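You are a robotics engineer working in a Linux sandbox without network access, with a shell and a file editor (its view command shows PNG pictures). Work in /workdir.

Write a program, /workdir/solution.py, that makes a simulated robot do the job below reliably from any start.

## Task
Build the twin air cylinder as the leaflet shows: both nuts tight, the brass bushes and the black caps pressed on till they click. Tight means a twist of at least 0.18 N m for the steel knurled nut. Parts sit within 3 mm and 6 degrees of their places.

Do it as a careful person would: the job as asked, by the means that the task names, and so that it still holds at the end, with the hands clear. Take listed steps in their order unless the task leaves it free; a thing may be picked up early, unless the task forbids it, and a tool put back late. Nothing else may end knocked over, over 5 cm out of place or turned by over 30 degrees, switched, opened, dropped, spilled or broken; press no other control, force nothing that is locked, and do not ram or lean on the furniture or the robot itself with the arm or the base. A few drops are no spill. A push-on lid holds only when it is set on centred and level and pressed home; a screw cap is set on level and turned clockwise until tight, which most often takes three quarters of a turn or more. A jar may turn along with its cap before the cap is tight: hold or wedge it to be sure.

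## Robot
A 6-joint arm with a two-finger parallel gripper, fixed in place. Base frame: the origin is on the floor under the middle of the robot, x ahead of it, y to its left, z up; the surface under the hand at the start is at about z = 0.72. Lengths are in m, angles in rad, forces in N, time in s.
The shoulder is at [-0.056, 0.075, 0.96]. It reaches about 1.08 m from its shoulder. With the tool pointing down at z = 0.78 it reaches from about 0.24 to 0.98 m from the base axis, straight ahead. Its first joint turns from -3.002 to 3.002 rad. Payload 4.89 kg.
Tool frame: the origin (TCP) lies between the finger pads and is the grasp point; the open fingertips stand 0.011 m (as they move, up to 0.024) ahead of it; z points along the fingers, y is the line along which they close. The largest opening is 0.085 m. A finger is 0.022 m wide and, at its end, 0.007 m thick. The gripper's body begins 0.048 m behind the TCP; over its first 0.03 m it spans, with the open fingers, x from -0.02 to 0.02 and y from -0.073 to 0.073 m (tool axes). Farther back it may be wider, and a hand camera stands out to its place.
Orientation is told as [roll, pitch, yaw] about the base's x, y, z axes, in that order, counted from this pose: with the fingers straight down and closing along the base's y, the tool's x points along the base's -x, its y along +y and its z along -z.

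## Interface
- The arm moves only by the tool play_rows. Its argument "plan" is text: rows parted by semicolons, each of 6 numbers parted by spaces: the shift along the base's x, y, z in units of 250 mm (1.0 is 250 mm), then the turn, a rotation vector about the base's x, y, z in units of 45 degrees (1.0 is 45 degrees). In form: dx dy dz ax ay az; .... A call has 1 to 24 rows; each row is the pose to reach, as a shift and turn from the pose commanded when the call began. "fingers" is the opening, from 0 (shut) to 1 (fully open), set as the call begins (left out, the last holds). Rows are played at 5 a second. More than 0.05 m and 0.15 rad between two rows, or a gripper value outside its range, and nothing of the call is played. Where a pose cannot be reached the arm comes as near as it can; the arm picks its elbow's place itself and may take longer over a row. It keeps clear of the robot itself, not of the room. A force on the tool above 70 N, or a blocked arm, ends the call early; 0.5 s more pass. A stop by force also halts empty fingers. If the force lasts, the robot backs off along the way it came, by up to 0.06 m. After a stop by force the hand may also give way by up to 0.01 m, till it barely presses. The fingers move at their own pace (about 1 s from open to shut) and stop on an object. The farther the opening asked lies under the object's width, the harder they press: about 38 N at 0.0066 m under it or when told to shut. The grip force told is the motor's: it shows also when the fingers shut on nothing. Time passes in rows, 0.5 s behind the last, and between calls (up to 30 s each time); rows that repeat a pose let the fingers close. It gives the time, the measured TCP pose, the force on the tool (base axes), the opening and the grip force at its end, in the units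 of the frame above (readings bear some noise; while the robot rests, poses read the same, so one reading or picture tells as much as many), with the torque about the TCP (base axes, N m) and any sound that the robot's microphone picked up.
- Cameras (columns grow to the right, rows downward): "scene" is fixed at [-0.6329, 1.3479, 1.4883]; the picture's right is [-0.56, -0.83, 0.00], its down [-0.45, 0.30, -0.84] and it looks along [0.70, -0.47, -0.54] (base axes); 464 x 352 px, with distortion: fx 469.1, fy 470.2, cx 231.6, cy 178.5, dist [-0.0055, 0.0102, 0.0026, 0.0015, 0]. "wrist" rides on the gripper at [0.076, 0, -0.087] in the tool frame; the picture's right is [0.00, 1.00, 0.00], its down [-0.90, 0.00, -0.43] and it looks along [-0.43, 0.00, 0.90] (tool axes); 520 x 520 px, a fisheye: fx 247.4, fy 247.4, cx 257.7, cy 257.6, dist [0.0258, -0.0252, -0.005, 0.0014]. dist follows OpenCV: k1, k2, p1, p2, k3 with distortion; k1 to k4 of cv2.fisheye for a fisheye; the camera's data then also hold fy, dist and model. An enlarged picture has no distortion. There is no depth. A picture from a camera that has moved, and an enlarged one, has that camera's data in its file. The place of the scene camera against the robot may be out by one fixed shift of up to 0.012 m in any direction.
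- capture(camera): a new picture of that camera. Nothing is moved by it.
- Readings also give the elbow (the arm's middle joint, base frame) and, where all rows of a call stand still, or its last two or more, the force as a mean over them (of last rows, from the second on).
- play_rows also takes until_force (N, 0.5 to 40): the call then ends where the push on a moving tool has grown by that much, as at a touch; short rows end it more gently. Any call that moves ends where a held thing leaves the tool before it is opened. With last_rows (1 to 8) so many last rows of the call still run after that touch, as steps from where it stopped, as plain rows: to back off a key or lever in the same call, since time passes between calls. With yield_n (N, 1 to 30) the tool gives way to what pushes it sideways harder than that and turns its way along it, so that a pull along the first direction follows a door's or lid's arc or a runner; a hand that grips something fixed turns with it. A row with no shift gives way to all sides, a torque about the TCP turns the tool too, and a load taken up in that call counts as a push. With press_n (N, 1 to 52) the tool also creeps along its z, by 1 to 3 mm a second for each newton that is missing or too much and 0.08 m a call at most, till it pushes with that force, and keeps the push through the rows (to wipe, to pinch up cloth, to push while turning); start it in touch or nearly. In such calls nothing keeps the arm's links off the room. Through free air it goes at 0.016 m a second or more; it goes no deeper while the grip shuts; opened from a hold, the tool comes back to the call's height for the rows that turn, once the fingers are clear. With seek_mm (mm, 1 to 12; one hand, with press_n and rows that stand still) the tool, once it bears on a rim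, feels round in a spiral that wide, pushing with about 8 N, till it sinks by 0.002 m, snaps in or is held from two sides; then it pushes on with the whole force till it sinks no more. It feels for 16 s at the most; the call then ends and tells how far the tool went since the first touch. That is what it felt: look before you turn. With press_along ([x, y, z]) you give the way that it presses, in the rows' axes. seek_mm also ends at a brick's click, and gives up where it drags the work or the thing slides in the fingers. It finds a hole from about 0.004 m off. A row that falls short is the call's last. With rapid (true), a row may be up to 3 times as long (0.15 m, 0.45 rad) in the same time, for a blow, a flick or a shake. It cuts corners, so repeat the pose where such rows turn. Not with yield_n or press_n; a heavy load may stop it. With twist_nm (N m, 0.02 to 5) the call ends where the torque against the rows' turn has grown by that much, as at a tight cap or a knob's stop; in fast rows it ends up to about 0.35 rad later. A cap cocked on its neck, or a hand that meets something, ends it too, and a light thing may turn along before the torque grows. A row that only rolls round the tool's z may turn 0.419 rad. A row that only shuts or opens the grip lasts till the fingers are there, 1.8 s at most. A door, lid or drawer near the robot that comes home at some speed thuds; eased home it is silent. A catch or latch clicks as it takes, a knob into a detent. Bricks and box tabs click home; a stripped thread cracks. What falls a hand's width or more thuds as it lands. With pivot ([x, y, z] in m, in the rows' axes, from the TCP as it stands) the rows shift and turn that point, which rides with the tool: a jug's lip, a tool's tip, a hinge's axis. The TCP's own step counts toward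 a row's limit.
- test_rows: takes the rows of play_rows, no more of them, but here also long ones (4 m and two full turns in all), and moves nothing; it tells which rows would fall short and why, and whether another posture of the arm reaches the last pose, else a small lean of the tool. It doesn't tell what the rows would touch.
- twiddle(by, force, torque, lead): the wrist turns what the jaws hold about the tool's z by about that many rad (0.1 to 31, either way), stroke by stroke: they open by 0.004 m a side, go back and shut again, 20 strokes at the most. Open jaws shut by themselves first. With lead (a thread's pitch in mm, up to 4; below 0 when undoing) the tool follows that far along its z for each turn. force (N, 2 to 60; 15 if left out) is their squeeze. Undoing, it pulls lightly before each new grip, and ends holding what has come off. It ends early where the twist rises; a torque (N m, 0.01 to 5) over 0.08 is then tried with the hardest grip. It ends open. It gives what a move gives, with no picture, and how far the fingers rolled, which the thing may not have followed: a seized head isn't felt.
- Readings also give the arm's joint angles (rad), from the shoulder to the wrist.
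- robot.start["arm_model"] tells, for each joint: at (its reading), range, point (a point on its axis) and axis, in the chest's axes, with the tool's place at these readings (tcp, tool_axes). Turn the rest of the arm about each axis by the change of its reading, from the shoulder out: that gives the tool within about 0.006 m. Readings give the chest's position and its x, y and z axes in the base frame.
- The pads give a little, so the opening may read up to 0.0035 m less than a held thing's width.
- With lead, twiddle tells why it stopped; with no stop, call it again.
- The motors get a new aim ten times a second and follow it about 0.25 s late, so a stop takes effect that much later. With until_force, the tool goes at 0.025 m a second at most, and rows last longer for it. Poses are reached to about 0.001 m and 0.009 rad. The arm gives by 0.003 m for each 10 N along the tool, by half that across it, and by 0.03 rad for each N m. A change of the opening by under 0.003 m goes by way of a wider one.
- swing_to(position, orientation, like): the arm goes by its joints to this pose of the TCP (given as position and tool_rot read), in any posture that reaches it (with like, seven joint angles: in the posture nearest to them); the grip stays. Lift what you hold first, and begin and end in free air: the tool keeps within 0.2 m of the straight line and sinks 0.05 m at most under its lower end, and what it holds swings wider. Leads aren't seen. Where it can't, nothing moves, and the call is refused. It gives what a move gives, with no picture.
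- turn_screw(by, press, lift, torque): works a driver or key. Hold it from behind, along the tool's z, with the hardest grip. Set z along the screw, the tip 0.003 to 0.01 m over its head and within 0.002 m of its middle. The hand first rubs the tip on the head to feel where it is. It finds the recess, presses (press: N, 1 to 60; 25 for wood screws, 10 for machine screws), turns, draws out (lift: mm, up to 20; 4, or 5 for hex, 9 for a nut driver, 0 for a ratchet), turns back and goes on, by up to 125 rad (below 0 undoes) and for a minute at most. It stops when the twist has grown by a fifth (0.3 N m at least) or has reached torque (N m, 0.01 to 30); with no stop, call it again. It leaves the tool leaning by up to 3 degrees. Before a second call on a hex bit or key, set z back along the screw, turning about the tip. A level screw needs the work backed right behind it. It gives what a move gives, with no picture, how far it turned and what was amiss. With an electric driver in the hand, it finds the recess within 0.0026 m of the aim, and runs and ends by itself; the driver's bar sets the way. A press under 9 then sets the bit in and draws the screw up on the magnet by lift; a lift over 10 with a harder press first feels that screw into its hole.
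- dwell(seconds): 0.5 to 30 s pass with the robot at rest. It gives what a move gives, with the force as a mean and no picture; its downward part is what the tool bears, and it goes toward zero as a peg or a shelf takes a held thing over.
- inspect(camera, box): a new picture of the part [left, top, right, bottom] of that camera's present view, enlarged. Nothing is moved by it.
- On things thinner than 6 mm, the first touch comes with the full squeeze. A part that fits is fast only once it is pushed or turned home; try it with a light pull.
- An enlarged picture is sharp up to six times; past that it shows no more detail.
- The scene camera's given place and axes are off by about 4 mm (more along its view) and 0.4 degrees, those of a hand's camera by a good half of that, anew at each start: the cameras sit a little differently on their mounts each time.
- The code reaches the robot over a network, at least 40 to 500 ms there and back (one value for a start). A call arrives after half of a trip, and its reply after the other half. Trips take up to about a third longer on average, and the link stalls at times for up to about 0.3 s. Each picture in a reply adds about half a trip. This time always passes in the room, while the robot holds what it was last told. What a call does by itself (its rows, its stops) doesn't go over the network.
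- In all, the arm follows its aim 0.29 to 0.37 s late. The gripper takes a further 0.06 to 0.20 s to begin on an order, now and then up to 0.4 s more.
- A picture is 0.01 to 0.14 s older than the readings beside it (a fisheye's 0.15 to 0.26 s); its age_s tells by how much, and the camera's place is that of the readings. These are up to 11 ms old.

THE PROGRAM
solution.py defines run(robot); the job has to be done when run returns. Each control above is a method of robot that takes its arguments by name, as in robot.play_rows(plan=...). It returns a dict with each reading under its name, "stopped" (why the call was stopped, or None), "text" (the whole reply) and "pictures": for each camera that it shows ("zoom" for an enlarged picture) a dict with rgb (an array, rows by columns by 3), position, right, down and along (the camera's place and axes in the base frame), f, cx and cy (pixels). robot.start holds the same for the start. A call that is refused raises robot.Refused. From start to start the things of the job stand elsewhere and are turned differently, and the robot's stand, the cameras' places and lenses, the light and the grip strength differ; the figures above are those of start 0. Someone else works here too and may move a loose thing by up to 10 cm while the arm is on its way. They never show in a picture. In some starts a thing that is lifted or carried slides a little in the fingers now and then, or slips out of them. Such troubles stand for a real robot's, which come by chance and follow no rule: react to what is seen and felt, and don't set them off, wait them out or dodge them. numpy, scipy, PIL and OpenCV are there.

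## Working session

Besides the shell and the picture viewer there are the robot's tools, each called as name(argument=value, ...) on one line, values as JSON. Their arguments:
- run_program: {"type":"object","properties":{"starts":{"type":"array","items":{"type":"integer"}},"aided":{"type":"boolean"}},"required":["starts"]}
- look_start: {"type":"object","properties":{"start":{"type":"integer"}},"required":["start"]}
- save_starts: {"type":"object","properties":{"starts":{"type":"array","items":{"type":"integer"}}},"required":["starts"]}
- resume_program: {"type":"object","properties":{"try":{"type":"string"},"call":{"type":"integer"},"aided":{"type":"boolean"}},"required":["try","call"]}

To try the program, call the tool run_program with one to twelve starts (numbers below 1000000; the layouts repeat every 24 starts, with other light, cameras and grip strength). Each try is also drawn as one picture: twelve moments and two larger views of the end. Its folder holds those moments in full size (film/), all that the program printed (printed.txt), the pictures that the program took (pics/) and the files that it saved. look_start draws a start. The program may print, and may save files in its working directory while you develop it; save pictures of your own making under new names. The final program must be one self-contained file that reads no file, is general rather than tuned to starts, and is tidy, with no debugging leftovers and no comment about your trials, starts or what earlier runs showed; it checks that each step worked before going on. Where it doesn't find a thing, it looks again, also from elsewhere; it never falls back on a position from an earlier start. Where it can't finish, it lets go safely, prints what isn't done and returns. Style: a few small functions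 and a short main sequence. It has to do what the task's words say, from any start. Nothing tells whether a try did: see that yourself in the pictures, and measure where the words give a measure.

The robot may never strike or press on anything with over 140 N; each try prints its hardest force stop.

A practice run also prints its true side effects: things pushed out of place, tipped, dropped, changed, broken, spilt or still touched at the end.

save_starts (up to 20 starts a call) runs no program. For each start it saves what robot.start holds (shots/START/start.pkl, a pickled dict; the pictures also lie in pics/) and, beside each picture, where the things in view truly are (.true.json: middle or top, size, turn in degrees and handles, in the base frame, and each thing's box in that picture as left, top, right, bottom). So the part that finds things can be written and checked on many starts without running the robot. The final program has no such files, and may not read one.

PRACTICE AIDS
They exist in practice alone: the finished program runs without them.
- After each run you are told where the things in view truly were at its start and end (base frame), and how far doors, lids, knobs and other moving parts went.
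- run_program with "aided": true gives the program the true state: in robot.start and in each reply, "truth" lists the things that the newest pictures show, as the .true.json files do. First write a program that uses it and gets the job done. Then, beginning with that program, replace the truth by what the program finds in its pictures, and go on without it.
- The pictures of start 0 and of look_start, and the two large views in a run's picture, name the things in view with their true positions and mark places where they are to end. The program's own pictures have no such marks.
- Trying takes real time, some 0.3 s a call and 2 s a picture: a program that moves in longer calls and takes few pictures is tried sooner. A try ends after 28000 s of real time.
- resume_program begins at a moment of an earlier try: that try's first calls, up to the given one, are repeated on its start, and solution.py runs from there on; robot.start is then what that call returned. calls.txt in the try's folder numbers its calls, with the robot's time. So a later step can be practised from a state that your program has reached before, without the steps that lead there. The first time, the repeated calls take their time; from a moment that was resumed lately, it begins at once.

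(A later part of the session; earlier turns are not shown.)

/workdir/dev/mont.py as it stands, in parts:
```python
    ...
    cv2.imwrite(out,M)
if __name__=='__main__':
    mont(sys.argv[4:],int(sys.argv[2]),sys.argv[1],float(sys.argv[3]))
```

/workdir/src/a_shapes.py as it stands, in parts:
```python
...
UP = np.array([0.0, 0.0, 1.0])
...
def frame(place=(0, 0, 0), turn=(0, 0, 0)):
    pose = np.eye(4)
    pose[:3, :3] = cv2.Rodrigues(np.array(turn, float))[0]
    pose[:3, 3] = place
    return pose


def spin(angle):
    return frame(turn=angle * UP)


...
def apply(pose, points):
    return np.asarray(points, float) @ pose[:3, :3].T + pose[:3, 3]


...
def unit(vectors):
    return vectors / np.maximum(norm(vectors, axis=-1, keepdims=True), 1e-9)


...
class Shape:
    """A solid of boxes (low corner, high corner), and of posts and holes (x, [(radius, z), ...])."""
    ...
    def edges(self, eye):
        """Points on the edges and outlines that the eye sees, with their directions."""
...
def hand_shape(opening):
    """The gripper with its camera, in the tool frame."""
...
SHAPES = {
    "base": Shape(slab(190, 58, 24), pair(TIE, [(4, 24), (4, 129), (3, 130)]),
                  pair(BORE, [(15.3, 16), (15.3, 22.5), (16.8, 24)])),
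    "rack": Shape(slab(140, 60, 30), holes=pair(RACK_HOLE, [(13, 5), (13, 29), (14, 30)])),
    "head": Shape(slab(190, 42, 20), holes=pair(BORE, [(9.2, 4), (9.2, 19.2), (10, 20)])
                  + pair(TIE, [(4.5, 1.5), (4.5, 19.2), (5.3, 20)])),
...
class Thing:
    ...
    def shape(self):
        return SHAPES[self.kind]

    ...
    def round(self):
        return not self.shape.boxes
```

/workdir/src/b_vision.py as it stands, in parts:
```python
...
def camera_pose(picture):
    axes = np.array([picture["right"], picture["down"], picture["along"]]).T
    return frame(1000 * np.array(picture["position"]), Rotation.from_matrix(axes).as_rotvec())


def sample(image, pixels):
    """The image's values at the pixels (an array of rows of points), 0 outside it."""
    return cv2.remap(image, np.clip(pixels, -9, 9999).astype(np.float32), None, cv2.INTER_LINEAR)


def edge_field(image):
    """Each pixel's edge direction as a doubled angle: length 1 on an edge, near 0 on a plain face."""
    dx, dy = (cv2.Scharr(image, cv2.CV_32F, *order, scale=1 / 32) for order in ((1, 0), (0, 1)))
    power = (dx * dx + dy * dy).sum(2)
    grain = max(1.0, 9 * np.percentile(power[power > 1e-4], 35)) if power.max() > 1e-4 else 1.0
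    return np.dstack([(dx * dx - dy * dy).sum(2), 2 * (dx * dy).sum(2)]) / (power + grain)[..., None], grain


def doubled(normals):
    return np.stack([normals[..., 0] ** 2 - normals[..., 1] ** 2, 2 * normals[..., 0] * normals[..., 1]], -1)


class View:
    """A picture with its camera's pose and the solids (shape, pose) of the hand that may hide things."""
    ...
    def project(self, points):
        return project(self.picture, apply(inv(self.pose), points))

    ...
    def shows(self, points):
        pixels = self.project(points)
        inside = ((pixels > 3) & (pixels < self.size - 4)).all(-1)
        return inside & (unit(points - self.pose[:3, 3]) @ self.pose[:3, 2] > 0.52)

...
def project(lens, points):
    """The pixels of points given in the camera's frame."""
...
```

run_program(starts=[0,1,2,3,5,12,14,17])

```text
start 0: the program ran to its end; ended at 17 s after 12 calls; force stops 0; side effects: none; picture: runs/015_start0/film.png
truly, at the start (base frame, m): cylinder base middle [0.405, 0.815, 0.785], turned 137.0 degrees; blue cylinder head middle [0.226, 0.676, 0.73], turned -72.0 degrees; red yoke middle [-0.015, 0.927, 0.726], turned -24.0 degrees; cylinder barrel middle [0.427, 0.446, 0.765], turned 13.0 degrees; piston rod middle [0.435, 0.65, 0.803], turned 180.0 degrees; white stop sleeve middle [0.258, 0.804, 0.735], turned -61.0 degrees; cylinder barrel middle [0.392, 0.522, 0.765], turned -143.0 degrees; piston rod middle [0.365, 0.65, 0.803], turned 180.0 degrees; white stop sleeve middle [0.567, 0.549, 0.735], turned 49.0 degrees; steel knurled nut middle [0.119, 0.788, 0.73], turned -44.0 degrees; brass guide bush middle [-0.098, 0.677, 0.732], turned -110.0 degrees; black buffer cap middle [0.121, 0.902, 0.729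], turned -21.0 degrees; steel knurled nut middle [0.051, 0.592, 0.73], turned -165.0 degrees; brass guide bush middle [0.031, 0.703, 0.732], turned -99.0 degrees; black buffer cap middle [0.011, 0.789, 0.729], turned 31.0 degrees; leaflet middle [0.106, 0.389, 0.853], turned 173.0 degrees
truly, at the end (base frame, m): cylinder base middle [0.405, 0.815, 0.785], turned 137.0 degrees; blue cylinder head middle [0.226, 0.676, 0.73], turned -72.0 degrees; red yoke middle [-0.015, 0.927, 0.726], turned -24.0 degrees; cylinder barrel middle [0.427, 0.446, 0.765], turned 13.0 degrees; piston rod middle [0.435, 0.65, 0.803], turned 180.0 degrees; white stop sleeve middle [0.258, 0.804, 0.735], turned -61.0 degrees; cylinder barrel middle [0.392, 0.522, 0.765], turned -143.0 degrees; piston rod middle [0.365, 0.65, 0.803], turned 180.0 degrees; white stop sleeve middle [0.567, 0.549, 0.735], turned 49.0 degrees; steel knurled nut middle [0.119, 0.788, 0.73], turned -44.0 degrees; brass guide bush middle [-0.098, 0.677, 0.732], turned -110.0 degrees; black buffer cap middle [0.121, 0.902, 0.729], turned -21.0 degrees; steel knurled nut middle [0.051, 0.592, 0.73], turned -165.0 degrees; brass guide bush middle [0.031, 0.703, 0.732], turned -99.0 degrees; black buffer cap middle [0.011, 0.789, 0.729], turned 31.0 degrees
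94 1.0798945283518318 -1.6494776016892394 [1.084, 0.6, 0.0, 0.969, 1.571, 1.571, -1.646] (array([  54.96,  274.57, 1310.77]), array([ 173.08,  211.43, 1310.77])) [0.1642, 0.214, 1.3101]

start 1: the program ran to its end; ended at 14 s after 11 calls; force stops 0; side effects: none; picture: runs/015_start1/film.png
truly, at the start (base frame, m): cylinder base middle [0.658, 0.58, 0.785], turned 16.0 degrees; blue cylinder head middle [0.61, 0.42, 0.73], turned -46.0 degrees; red yoke middle [0.863, 0.437, 0.726], turned -1.0 degrees; cylinder barrel middle [0.372, 0.615, 0.765], turned -179.0 degrees; piston rod middle [0.435, 0.697, 0.803], turned -45.0 degrees; white stop sleeve middle [0.293, 0.409, 0.735], turned -1.0 degrees; cylinder barrel middle [0.423, 0.529, 0.765], turned -14.0 degrees; piston rod middle [0.484, 0.647, 0.803], turned -45.0 degrees; white stop sleeve middle [0.512, 0.83, 0.735], turned 20.0 degrees; steel knurled nut middle [0.872, 0.132, 0.73], turned -51.0 degrees; brass guide bush middle [0.939, 0.311, 0.732], turned -173.0 degrees; black buffer cap middle [0.616, 0.237, 0.729], turned 84.0 degrees; steel knurled nut middle [0.705, 0.192, 0.73], turned -156.0 degrees; brass guide bush middle [0.466, 0.298, 0.732], turned -88.0 degrees; black buffer cap middle [0.633, 0.1, 0.729], turned -107.0 degrees
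truly, at the end (base frame, m): cylinder base middle [0.658, 0.58, 0.785], turned 16.0 degrees; blue cylinder head middle [0.61, 0.42, 0.73], turned -46.0 degrees; red yoke middle [0.863, 0.437, 0.726], turned -1.0 degrees; cylinder barrel middle [0.372, 0.615, 0.765], turned -179.0 degrees; piston rod middle [0.435, 0.697, 0.803], turned -45.0 degrees; white stop sleeve middle [0.293, 0.409, 0.735], turned -1.0 degrees; cylinder barrel middle [0.423, 0.529, 0.765], turned -14.0 degrees; piston rod middle [0.484, 0.647, 0.803], turned -45.0 degrees; white stop sleeve middle [0.512, 0.83, 0.735], turned 20.0 degrees; steel knurled nut middle [0.872, 0.132, 0.73], turned -51.0 degrees; brass guide bush middle [0.939, 0.311, 0.732], turned -173.0 degrees; black buffer cap middle [0.616, 0.237, 0.729], turned 84.0 degrees; steel knurled nut middle [0.705, 0.192, 0.73], turned -156.0 degrees; brass guide bush middle [0.466, 0.298, 0.732], turned -88.0 degrees; black buffer cap middle [0.633, 0.1, 0.729], turned -107.0 degrees
94 0.7374424680863866 -1.649524490321834 [0.738, 0.6, 0.0, 0.969, 1.569, 1.571, -1.648] (array([ 147.37,  260.55, 1310.93]), array([ 237.45,  161.39, 1310.93])) [0.2347, 0.1694, 1.3138]

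start 2: the program ran to its end; ended at 16 s after 11 calls; force stops 0; side effects: none; picture: runs/015_start2/film.png
truly, at the start (base frame, m): cylinder base middle [0.645, 0.275, 0.785], turned 135.0 degrees; blue cylinder head middle [0.87, 0.409, 0.73], turned -141.0 degrees; red yoke middle [0.917, 0.195, 0.726], turned 107.0 degrees; cylinder barrel middle [0.383, 0.675, 0.765], turned -1.0 degrees; piston rod middle [0.435, 0.697, 0.803], turned -45.0 degrees; white stop sleeve middle [0.542, 0.686, 0.735], turned 111.0 degrees; cylinder barrel middle [0.483, 0.506, 0.765], turned -7.0 degrees; piston rod middle [0.484, 0.647, 0.803], turned -45.0 degrees; white stop sleeve middle [0.636, 0.383, 0.735], turned 7.0 degrees; steel knurled nut middle [0.398, 0.547, 0.73], turned -13.0 degrees; brass guide bush middle [0.504, 0.424, 0.732], turned -69.0 degrees; black buffer cap middle [0.533, 0.466, 0.729], turned -28.0 degrees; steel knurled nut middle [0.78, 0.435, 0.73], turned 33.0 degrees; brass guide bush middle [0.753, 0.185, 0.732], turned -55.0 degrees; black buffer cap middle [0.678, 0.055, 0.729], turned 32.0 degrees
truly, at the end (base frame, m): cylinder base middle [0.645, 0.275, 0.785], turned 135.0 degrees; blue cylinder head middle [0.87, 0.409, 0.73], turned -141.0 degrees; red yoke middle [0.917, 0.195, 0.726], turned 107.0 degrees; cylinder barrel middle [0.383, 0.675, 0.765], turned -1.0 degrees; piston rod middle [0.435, 0.697, 0.803], turned -45.0 degrees; white stop sleeve middle [0.542, 0.686, 0.735], turned 111.0 degrees; cylinder barrel middle [0.483, 0.506, 0.765], turned -7.0 degrees; piston rod middle [0.484, 0.647, 0.803], turned -45.0 degrees; white stop sleeve middle [0.636, 0.383, 0.735], turned 7.0 degrees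; steel knurled nut middle [0.398, 0.547, 0.73], turned -13.0 degrees; brass guide bush middle [0.504, 0.424, 0.732], turned -69.0 degrees; black buffer cap middle [0.533, 0.466, 0.729], turned -28.0 degrees; steel knurled nut middle [0.78, 0.435, 0.73], turned 33.0 degrees; brass guide bush middle [0.753, 0.185, 0.732], turned -55.0 degrees; black buffer cap middle [0.678, 0.055, 0.729], turned 32.0 degrees
94 0.49615484747395744 -1.6495181355287571 [0.501, 0.607, 0.0, 0.953, 1.559, 1.574, -1.642] (array([ 207.15,  232.03, 1311.09]), array([ 270.93,  114.22, 1311.09])) [0.2701, 0.1224, 1.3074]

start 3: the program ran to its end; ended at 15 s after 11 calls; force stops 0; side effects: none; picture: runs/015_start3/film.png
truly, at the start (base frame, m): cylinder base middle [0.283, 0.644, 0.785], turned 104.0 degrees; blue cylinder head middle [0.506, 0.846, 0.73], turned -139.0 degrees; red yoke middle [0.668, 0.539, 0.726], turned 49.0 degrees; cylinder barrel middle [0.053, 0.874, 0.765], turned 119.0 degrees; piston rod middle [0.115, 0.8, 0.803], turned 0.0 degrees; white stop sleeve middle [0.278, 0.458, 0.735], turned -2.0 degrees; cylinder barrel middle [0.265, 0.837, 0.765], turned 39.0 degrees; piston rod middle [0.185, 0.8, 0.803], turned 0.0 degrees; white stop sleeve middle [0.024, 0.692, 0.735], turned 158.0 degrees; steel knurled nut middle [0.596, 0.542, 0.73], turned 125.0 degrees; brass guide bush middle [0.403, 0.64, 0.732], turned 52.0 degrees; black buffer cap middle [0.631, 0.855, 0.729], turned -98.0 degrees; steel knurled nut middle [0.39, 0.699, 0.73], turned 18.0 degrees; brass guide bush middle [0.446, 0.559, 0.732], turned -78.0 degrees; black buffer cap middle [0.545, 0.612, 0.729], turned -104.0 degrees
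truly, at the end (base frame, m): cylinder base middle [0.283, 0.644, 0.785], turned 104.0 degrees; blue cylinder head middle [0.506, 0.846, 0.73], turned -139.0 degrees; cylinder barrel middle [0.053, 0.874, 0.765], turned 119.0 degrees; piston rod middle [0.115, 0.8, 0.803], turned 0.0 degrees; white stop sleeve middle [0.278, 0.458, 0.735], turned -2.0 degrees; cylinder barrel middle [0.265, 0.837, 0.765], turned 39.0 degrees; piston rod middle [0.185, 0.8, 0.803], turned 0.0 degrees; white stop sleeve middle [0.024, 0.692, 0.735], turned 158.0 degrees; black buffer cap middle [0.631, 0.855, 0.729], turned -98.0 degrees
94 1.0430959554049248 -1.6495491442557113 [1.042, 0.599, 0.0, 0.969, 1.564, 1.569, -1.651] (array([  64.77,  274.5 , 1310.94]), array([ 180.52,  207.04, 1310.94])) [0.1731, 0.2092, 1.3111]

start 5: the program ran to its end; ended at 19 s after 12 calls; force stops 0; side effects: none; picture: runs/015_start5/film.png
truly, at the start (base frame, m): cylinder base middle [0.691, 0.29, 0.785], turned -39.0 degrees; blue cylinder head middle [1.039, 0.346, 0.73], turned -112.0 degrees; red yoke middle [0.923, 0.209, 0.726], turned -41.0 degrees; cylinder barrel middle [0.433, 0.659, 0.765], turned -110.0 degrees; piston rod middle [0.647, 0.697, 0.803], turned -45.0 degrees; white stop sleeve middle [0.604, 0.528, 0.735], turned -163.0 degrees; cylinder barrel middle [0.783, 0.36, 0.765], turned 39.0 degrees; piston rod middle [0.696, 0.647, 0.803], turned -45.0 degrees; white stop sleeve middle [0.833, 0.593, 0.735], turned 12.0 degrees; steel knurled nut middle [0.721, 0.474, 0.73], turned 162.0 degrees; brass guide bush middle [0.777, 0.549, 0.732], turned 159.0 degrees; black buffer cap middle [0.899, 0.008, 0.729], turned -95.0 degrees; steel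 knurled nut middle [0.786, 0.161, 0.73], turned -71.0 degrees; brass guide bush middle [0.831, 0.295, 0.732], turned -170.0 degrees; black buffer cap middle [0.82, 0.122, 0.729], turned -69.0 degrees
truly, at the end (base frame, m): cylinder base middle [0.691, 0.29, 0.785], turned -39.0 degrees; blue cylinder head middle [1.039, 0.346, 0.73], turned -112.0 degrees; red yoke middle [0.923, 0.209, 0.726], turned -41.0 degrees; cylinder barrel middle [0.433, 0.659, 0.765], turned -110.0 degrees; piston rod middle [0.647, 0.697, 0.803], turned -45.0 degrees; white stop sleeve middle [0.604, 0.528, 0.735], turned -163.0 degrees; cylinder barrel middle [0.783, 0.36, 0.765], turned 39.0 degrees; piston rod middle [0.696, 0.647, 0.803], turned -45.0 degrees; white stop sleeve middle [0.833, 0.593, 0.735], turned 12.0 degrees; steel knurled nut middle [0.721, 0.474, 0.73], turned 162.0 degrees; brass guide bush middle [0.777, 0.549, 0.732], turned 159.0 degrees; black buffer cap middle [0.899, 0.008, 0.729], turned -95.0 degrees; steel knurled nut middle [0.786, 0.161, 0.73], turned -71.0 degrees; brass guide bush middle [0.831, 0.295, 0.732], turned -170.0 degrees; black buffer cap middle [0.82, 0.122, 0.729], turned -69.0 degrees
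94 0.5176647921866364 -1.6495990537796428 [0.515, 0.606, 0.0, 0.963, 1.566, 1.569, -1.651] (array([ 202.08,  235.33, 1310.96]), array([ 268.4 ,  118.88, 1310.96])) [0.2683, 0.1282, 1.3105]

start 12: the program ran to its end; ended at 14 s after 11 calls; force stops 0; side effects: none; picture: runs/015_start12/film.png
truly, at the start (base frame, m): cylinder base middle [0.869, -0.355, 0.785], turned -94.0 degrees; blue cylinder head middle [0.613, -0.104, 0.73], turned -113.0 degrees; red yoke middle [0.716, -0.259, 0.726], turned 53.0 degrees; cylinder barrel middle [0.577, -0.58, 0.765], turned -138.0 degrees; piston rod middle [0.65, -0.535, 0.803], turned 90.0 degrees; white stop sleeve middle [0.765, -0.562, 0.735], turned -87.0 degrees; cylinder barrel middle [0.668, -0.415, 0.765], turned -10.0 degrees; piston rod middle [0.65, -0.465, 0.803], turned 90.0 degrees; white stop sleeve middle [0.748, -0.349, 0.735], turned 86.0 degrees; steel knurled nut middle [1.005, -0.157, 0.73], turned -95.0 degrees; brass guide bush middle [0.892, 0.037, 0.732], turned -24.0 degrees; black buffer cap middle [0.972, 0.044, 0.729], turned -43.0 degrees; steel knurled nut middle [0.605, 0.082, 0.73], turned 100.0 degrees; brass guide bush middle [0.883, -0.141, 0.732], turned -113.0 degrees; black buffer cap middle [0.724, -0.15, 0.729], turned -126.0 degrees; leaflet middle [0.37, -0.254, 0.853], turned 93.0 degrees
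truly, at the end (base frame, m): cylinder base middle [0.869, -0.355, 0.785], turned -94.0 degrees; blue cylinder head middle [0.613, -0.104, 0.73], turned -113.0 degrees; red yoke middle [0.716, -0.259, 0.726], turned 53.0 degrees; cylinder barrel middle [0.577, -0.58, 0.765], turned -138.0 degrees; piston rod middle [0.65, -0.535, 0.803], turned 90.0 degrees; white stop sleeve middle [0.765, -0.562, 0.735], turned -87.0 degrees; cylinder barrel middle [0.668, -0.415, 0.765], turned -10.0 degrees; piston rod middle [0.65, -0.465, 0.803], turned 90.0 degrees; white stop sleeve middle [0.748, -0.349, 0.735], turned 86.0 degrees; steel knurled nut middle [1.005, -0.157, 0.73], turned -95.0 degrees; brass guide bush middle [0.892, 0.037, 0.732], turned -24.0 degrees; black buffer cap middle [0.972, 0.044, 0.729], turned -43.0 degrees; steel knurled nut middle [0.605, 0.082, 0.73], turned 100.0 degrees; brass guide bush middle [0.883, -0.141, 0.732], turned -113.0 degrees; black buffer cap middle [0.724, -0.15, 0.729], turned -126.0 degrees; leaflet middle [0.37, -0.254, 0.853], turned 93.0 degrees
94 -0.2508168448937891 -1.6495813831320678 [-0.248, 0.607, 0.0, 0.958, 1.564, 1.569, -1.646] (array([ 325.57,   70.42, 1311.04]), array([ 292.31,  -59.4 , 1311.04])) [0.2979, -0.0537, 1.3072]

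start 14: the program ran to its end; ended at 14 s after 11 calls; force stops 0; side effects: none; picture: runs/015_start14/film.png
truly, at the start (base frame, m): cylinder base middle [0.457, 0.51, 0.785], turned 121.0 degrees; blue cylinder head middle [0.973, 0.442, 0.73], turned -100.0 degrees; red yoke middle [1.029, 0.264, 0.726], turned -81.0 degrees; cylinder barrel middle [0.398, 0.791, 0.765], turned 161.0 degrees; piston rod middle [0.541, 0.732, 0.803], turned -45.0 degrees; white stop sleeve middle [0.469, 0.811, 0.735], turned 49.0 degrees; cylinder barrel middle [0.722, 0.629, 0.765], turned -21.0 degrees; piston rod middle [0.59, 0.682, 0.803], turned -45.0 degrees; white stop sleeve middle [0.395, 0.647, 0.735], turned -146.0 degrees; steel knurled nut middle [0.578, 0.56, 0.73], turned 56.0 degrees; brass guide bush middle [0.686, 0.206, 0.732], turned 64.0 degrees; black buffer cap middle [0.697, 0.554, 0.729], turned 111.0 degrees; steel knurled nut middle [0.76, 0.583, 0.73], turned 121.0 degrees; brass guide bush middle [0.744, 0.376, 0.732], turned 0.0 degrees; black buffer cap middle [0.659, 0.498, 0.729], turned 71.0 degrees
truly, at the end (base frame, m): cylinder base middle [0.457, 0.51, 0.785], turned 121.0 degrees; blue cylinder head middle [0.973, 0.442, 0.73], turned -100.0 degrees; red yoke middle [1.029, 0.264, 0.726], turned -81.0 degrees; cylinder barrel middle [0.398, 0.791, 0.765], turned 161.0 degrees; piston rod middle [0.541, 0.732, 0.803], turned -45.0 degrees; white stop sleeve middle [0.469, 0.811, 0.735], turned 49.0 degrees; cylinder barrel middle [0.722, 0.629, 0.765], turned -21.0 degrees; piston rod middle [0.59, 0.682, 0.803], turned -45.0 degrees; white stop sleeve middle [0.395, 0.647, 0.735], turned -146.0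 degrees; steel knurled nut middle [0.578, 0.56, 0.73], turned 56.0 degrees; brass guide bush middle [0.686, 0.206, 0.732], turned 64.0 degrees; black buffer cap middle [0.697, 0.554, 0.729], turned 111.0 degrees; steel knurled nut middle [0.76, 0.583, 0.73], turned 121.0 degrees; brass guide bush middle [0.744, 0.376, 0.732], turned 0.0 degrees; black buffer cap middle [0.659, 0.498, 0.729], turned 71.0 degrees
94 0.7520410389970896 -1.6495287405208996 [0.749, 0.606, 0.0, 0.958, 1.566, 1.569, -1.653] (array([ 143.51,  261.66, 1310.89]), array([ 235.03,  163.82, 1310.89])) [0.2328, 0.1711, 1.3106]

start 17: the program ran to its end; ended at 16 s after 11 calls; force stops 0; side effects: none; picture: runs/015_start17/film.png
truly, at the start (base frame, m): cylinder base middle [0.705, 0.413, 0.785], turned 62.0 degrees; blue cylinder head middle [1.02, 0.423, 0.73], turned -85.0 degrees; red yoke middle [0.863, 0.094, 0.726], turned 86.0 degrees; cylinder barrel middle [0.863, 0.388, 0.765], turned -29.0 degrees; piston rod middle [0.611, 0.661, 0.803], turned -45.0 degrees; white stop sleeve middle [0.482, 0.788, 0.735], turned -80.0 degrees; cylinder barrel middle [0.554, 0.573, 0.765], turned -142.0 degrees; piston rod middle [0.661, 0.612, 0.803], turned -45.0 degrees; white stop sleeve middle [0.513, 0.737, 0.735], turned -108.0 degrees; steel knurled nut middle [0.615, 0.201, 0.73], turned 156.0 degrees; brass guide bush middle [0.665, 0.224, 0.732], turned 71.0 degrees; black buffer cap middle [0.699, 0.27, 0.729], turned -53.0 degrees; steel knurled nut middle [0.747, 0.284, 0.73], turned -138.0 degrees; brass guide bush middle [0.843, 0.574, 0.732], turned 161.0 degrees; black buffer cap middle [1.085, 0.249, 0.729], turned 147.0 degrees
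truly, at the end (base frame, m): cylinder base middle [0.705, 0.413, 0.785], turned 62.0 degrees; blue cylinder head middle [1.02, 0.423, 0.73], turned -85.0 degrees; red yoke middle [0.863, 0.094, 0.726], turned 86.0 degrees; cylinder barrel middle [0.863, 0.388, 0.765], turned -29.0 degrees; piston rod middle [0.611, 0.661, 0.803], turned -45.0 degrees; white stop sleeve middle [0.482, 0.788, 0.735], turned -80.0 degrees; cylinder barrel middle [0.554, 0.573, 0.765], turned -142.0 degrees; piston rod middle [0.661, 0.612, 0.803], turned -45.0 degrees; white stop sleeve middle [0.513, 0.737, 0.735], turned -108.0 degrees; steel knurled nut middle [0.615, 0.201, 0.73], turned 156.0 degrees; brass guide bush middle [0.665, 0.224, 0.732], turned 71.0 degrees; black buffer cap middle [0.699, 0.27, 0.729], turned -53.0 degrees; steel knurled nut middle [0.747, 0.284, 0.73], turned -138.0 degrees; brass guide bush middle [0.843, 0.574, 0.732], turned 161.0 degrees; black buffer cap middle [1.085, 0.249, 0.729], turned 147.0 degrees
94 0.5879861785152567 -1.6495735659728856 [0.59, 0.597, 0.0, 0.979, 1.578, 1.569, -1.651] (array([ 185.11,  244.45, 1310.97]), array([ 259.44,  132.96, 1310.97])) [0.2549, 0.1389, 1.3081]
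```

```bash
cd /workdir; ls runs
```

```text
003_start1
004_start1
005_start6
006_start6
007_start6
008_start6
009_start6
010_start6
011_start6
012_start6
013_start6
014_start6
015_start0
015_start1
015_start12
015_start14
015_start17
015_start2
015_start3
015_start5
```

```bash
cd /workdir && cat > dev/off.py <<'EOF'
import os,sys,glob,json,pickle,time
os.environ['OMP_NUM_THREADS']='1'
for _f in sorted(glob.glob('/workdir/src/*.py')): exec(compile(open(_f).read(),_f,'exec'))
np.set_printoptions(precision=2,suppress=True,linewidth=200)
def truth(s):
    T={}
    for f in glob.glob(f'/workdir/shots/{s%24}/pics/*.true.json'):
        J=json.load(open(f)); J=J if isinstance(J,list) else J['things']
        for t in J: T[(t['name'],tuple(t['centre']))]=t
    out=[]
    for t in T.values():
        k=t['name'].split()[-1]; y=np.radians(t['yaw'])
        if k in SHAPES and k!='leaflet': out.append(Thing(k,frame(np.r_[t['centre'][:2],t['foot_top_z'][0]]*1000,y*UP)@frame((0,9*(k=='base'),0))))
    a,b=[t.pose[:3,3] for t in out if t.kind=='rod']
    out.append(Thing('rack',frame(np.r_[(a+b)[:2]/2,720],np.arctan2(*(a-b)[1::-1])*UP)))
    return out
def start_of(s): return pickle.load(open(f'/workdir/shots/{s}/start.pkl','rb'))
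def survey_views(s):
    S,log=pickle.load(open(f'/workdir/runs/015_start{s}/log.pkl','rb'))
    return [View(p,pose@m,[(hand_shape(86),pose)]) for p,pose,m,*_ in log]
def montage(ims,cols,path='/tmp/m.png',scale=1):
    h,w=ims[0].shape[:2]; ims=[cv2.resize(np.uint8(i),(int(w*scale),int(h*scale)),interpolation=cv2.INTER_AREA if scale<1 else cv2.INTER_CUBIC) for i in ims]
    while len(ims)%cols: ims.append(ims[0]*0)
    cv2.imwrite(path,np.vstack([np.hstack(ims[i:i+cols]) for i in range(0,len(ims),cols)])[...,::-1])
EOF
python3 - <<'EOF'
exec(open('/workdir/dev/off.py').read())
montage([v.rgb for s in (0,1,17) for v in survey_views(s)[1:4]],3)
print(start_of(0)['pictures']['scene'].keys())
for f in glob.glob('shots/0/pics/*scene.true.json'):
    J=json.load(open(f)); J=J if isinstance(J,list) else J['things']; print([t for t in J if t['name']=='leaflet'])
EOF
```

```text
dict_keys(['position', 'right', 'down', 'along', 'f', 'cx', 'cy', 'fy', 'dist', 'model', 'age_s', 'rgb'])
[{'name': 'leaflet', 'centre': [0.106, 0.389, 0.853], 'size': [0.42, 0.193, 0.265], 'yaw': 173.0, 'tilt': 0, 'foot_top_z': [0.72, 0.985], 'box': [297, 76, 459, 239]}]
```

View /tmp/m.png

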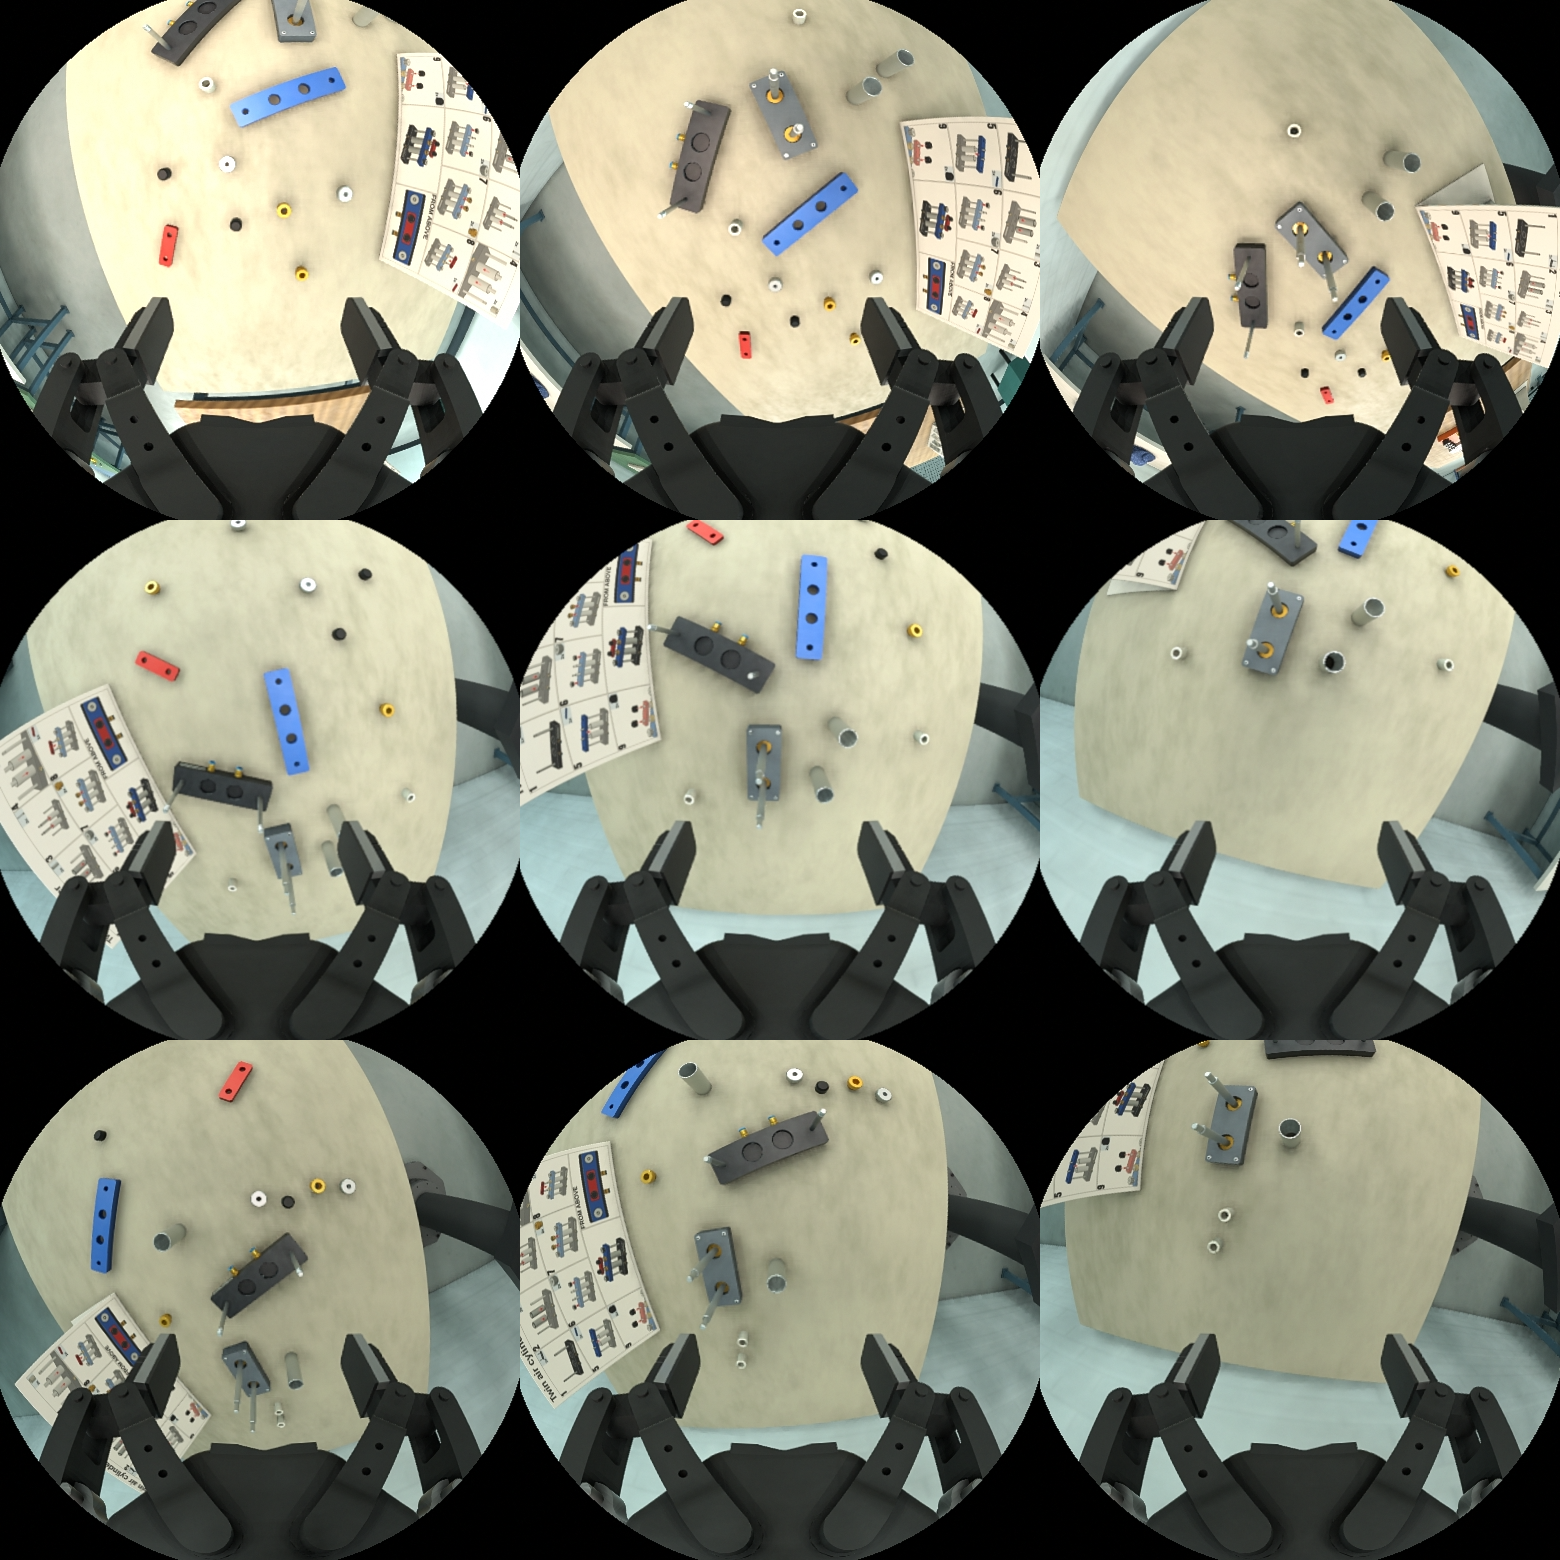

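```bash
cd /workdir && python3 - <<'EOF'
exec(open('/workdir/dev/off.py').read())
S,log=pickle.load(open('runs/015_start0/log.pkl','rb'))
V=survey_views(0); sc=S['pictures']['scene']; sv=View(sc,camera_pose(sc))
L=frame((106,389,720),np.radians(173)*UP)
ims=[]
for inc in (55,60,63):
    a=np.radians(inc); P=L@frame((0,-96.5,0),(a,0,0))
    g=np.stack(np.meshgrid(np.arange(-240,240),np.arange(350,-20,-1),[0]),-1)[:,:,0]
    for v in (sv,V[0],V[1]):
        im=sample(v.rgb,v.project(apply(P,g))).copy()
        cv2.rectangle(im,(30,int(350-265/np.sin(a))),(450,350),(255,0,255),1); ims.append(im)
montage(ims,3)
EOF
```

```text
(no output)
```

View /tmp/m.png

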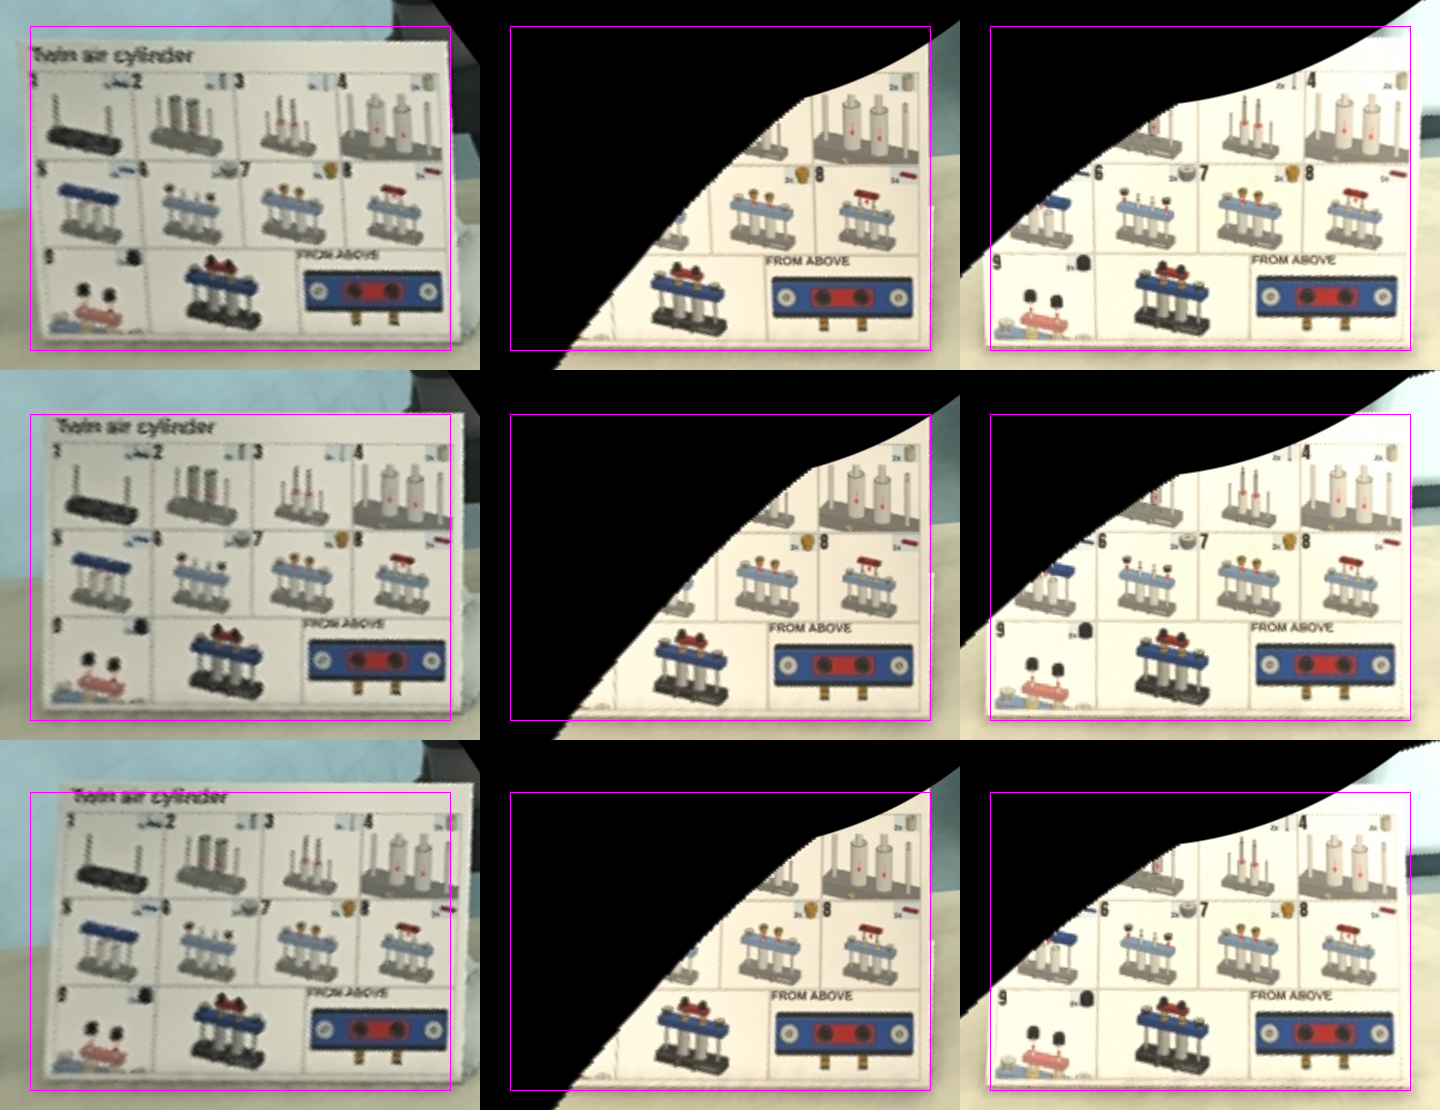

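```bash
cd /workdir && cat > dev/t1.py <<'EOF'
exec(open('/workdir/dev/off.py').read())
from functools import lru_cache
SHAPES['leaflet']=Shape([((-210,0,-2),(210,305,0)),((-203,10,0),(203,99,.1)),((-203,187,0),(203,276,.1)),((53,33,.1),(193,77,.2))])
class Chart:
    def __init__(self,view,middle,radius,cell):
        self.view,self.cell=view,cell
        steps=np.arange(-radius,radius,cell)
        self.spots=np.stack(np.meshgrid(steps,steps,[0]),-1)[:,:,0]+middle
        self.levels={}
    def level(self,z):
        if z not in self.levels:
            rough=self.spots+z*UP
            pix=self.view.project(rough)
            f=edge_field(sample(self.view.image,pix))[0]*self.view.shows(rough)[...,None]
            self.levels[z]=np.float32(f)
        return self.levels[z]
    def match(self,shape,pose):
        points,directions=shape.edges(apply(inv(pose),1000*UP))
        points,directions=apply(pose,points),directions@pose[:3,:3].T
        k=1+len(points)//80; points,directions=points[::k],directions[::k]
        w=np.float32(doubled(unit(directions[:,1::-1]*(1,-1))))
        return points,w
    def scores(self,points,w,yaw):
        points=apply(spin(yaw),points); w=np.float32(w@spin(2*yaw)[:2,:2].T); n=len(self.spots); tot=np.zeros((n,n),np.float32)
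        for (x,y,z),ww in zip(np.int32(np.round(points/self.cell)),w):
            L=self.level(round(z/2)*2*self.cell)
            tot[max(0,-y):n-max(0,y),max(0,-x):n-max(0,x)]+=cv2.transform(L[max(0,y):n-max(0,-y),max(0,x):n-max(0,-x)],ww[None])
        return tot/len(w)
if __name__=='__main__':
  ims=[]
  for s in range(24):
    t0=time.time(); sc=start_of(s)['pictures']['scene']; v=View(sc,camera_pose(sc)); c=v.pose[:3,3]+v.pose[:3,2]*(720-v.pose[2,3])/v.pose[2,2]
    C=Chart(v,c,900,6); R=frame(turn=(np.pi/3,0,0)); p,w=C.match(SHAPES['leaflet'],R); y0=np.arctan2(*v.pose[1::-1,2])-np.pi/2; res=[]
    for yaw in y0+np.arange(-1.4,1.4,.03):
        S=C.scores(p,w,yaw); i=np.unravel_index(S.argmax(),S.shape); res.append((S[i],yaw,C.spots[i]))
    res.sort(key=lambda r:-r[0]); b=res[0]; o=[r for r in res if abs(r[1]-b[1])>.2 or norm(r[2]-b[2])>40][0]
    print(s,round(b[0],2),round(o[0],2),round(np.degrees(b[1]-y0)),b[2]-c,round(time.time()-t0,1))
    t=Thing('leaflet',frame(b[2],b[1]*UP)@R); im=v.rgb.copy()
    for u in v.project(apply(t.pose,v.edges(t)[0]))[::2]: im[int(u[1]),int(u[0])]=255,0,255
    ims.append(im)
  montage(ims,5,scale=.7)
EOF
python3 dev/t1.py
```

```text
0 0.64 0.47 -61 [-240. -198.    0.] 1.9
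1 0.57 0.47 -51 [234. 102.   0.] 1.7
2 0.58 0.41 59 [  6. 288.   0.] 1.8
3 0.49 0.32 80 [-36. 330.   0.] 1.9
4 0.66 0.44 -54 [252.  30.   0.] 1.8
5 0.62 0.44 -80 [168. 306.   0.] 1.8
6 0.63 0.45 -66 [330.   6.   0.] 1.8
7 0.67 0.46 -54 [192. 126.   0.] 1.8
8 0.64 0.38 -48 [264. 186.   0.] 1.8
9 0.59 0.37 59 [ 78. 228.   0.] 1.8
10 0.68 0.42 -53 [246. 174.   0.] 1.8
11 0.46 0.45 71 [ 138. -678.    0.] 1.8
12 0.61 0.44 59 [-294. -126.    0.] 1.7
13 0.62 0.42 -58 [348.  84.   0.] 1.8
14 0.65 0.49 -49 [186.  96.   0.] 1.8
15 0.57 0.35 62 [228. 270.   0.] 1.8
16 0.62 0.46 -61 [228. 138.   0.] 1.8
17 0.65 0.44 -56 [162. 234.   0.] 1.8
18 0.61 0.47 -44 [204. 126.   0.] 1.8
19 0.64 0.52 -56 [192. 234.   0.] 1.8
20 0.63 0.4 -65 [270. 222.   0.] 1.9
21 0.64 0.5 -49 [258. 168.   0.] 1.9
22 0.56 0.41 66 [216. 264.   0.] 2.0
23 0.62 0.5 -72 [-240.  120.    0.] 1.8
```

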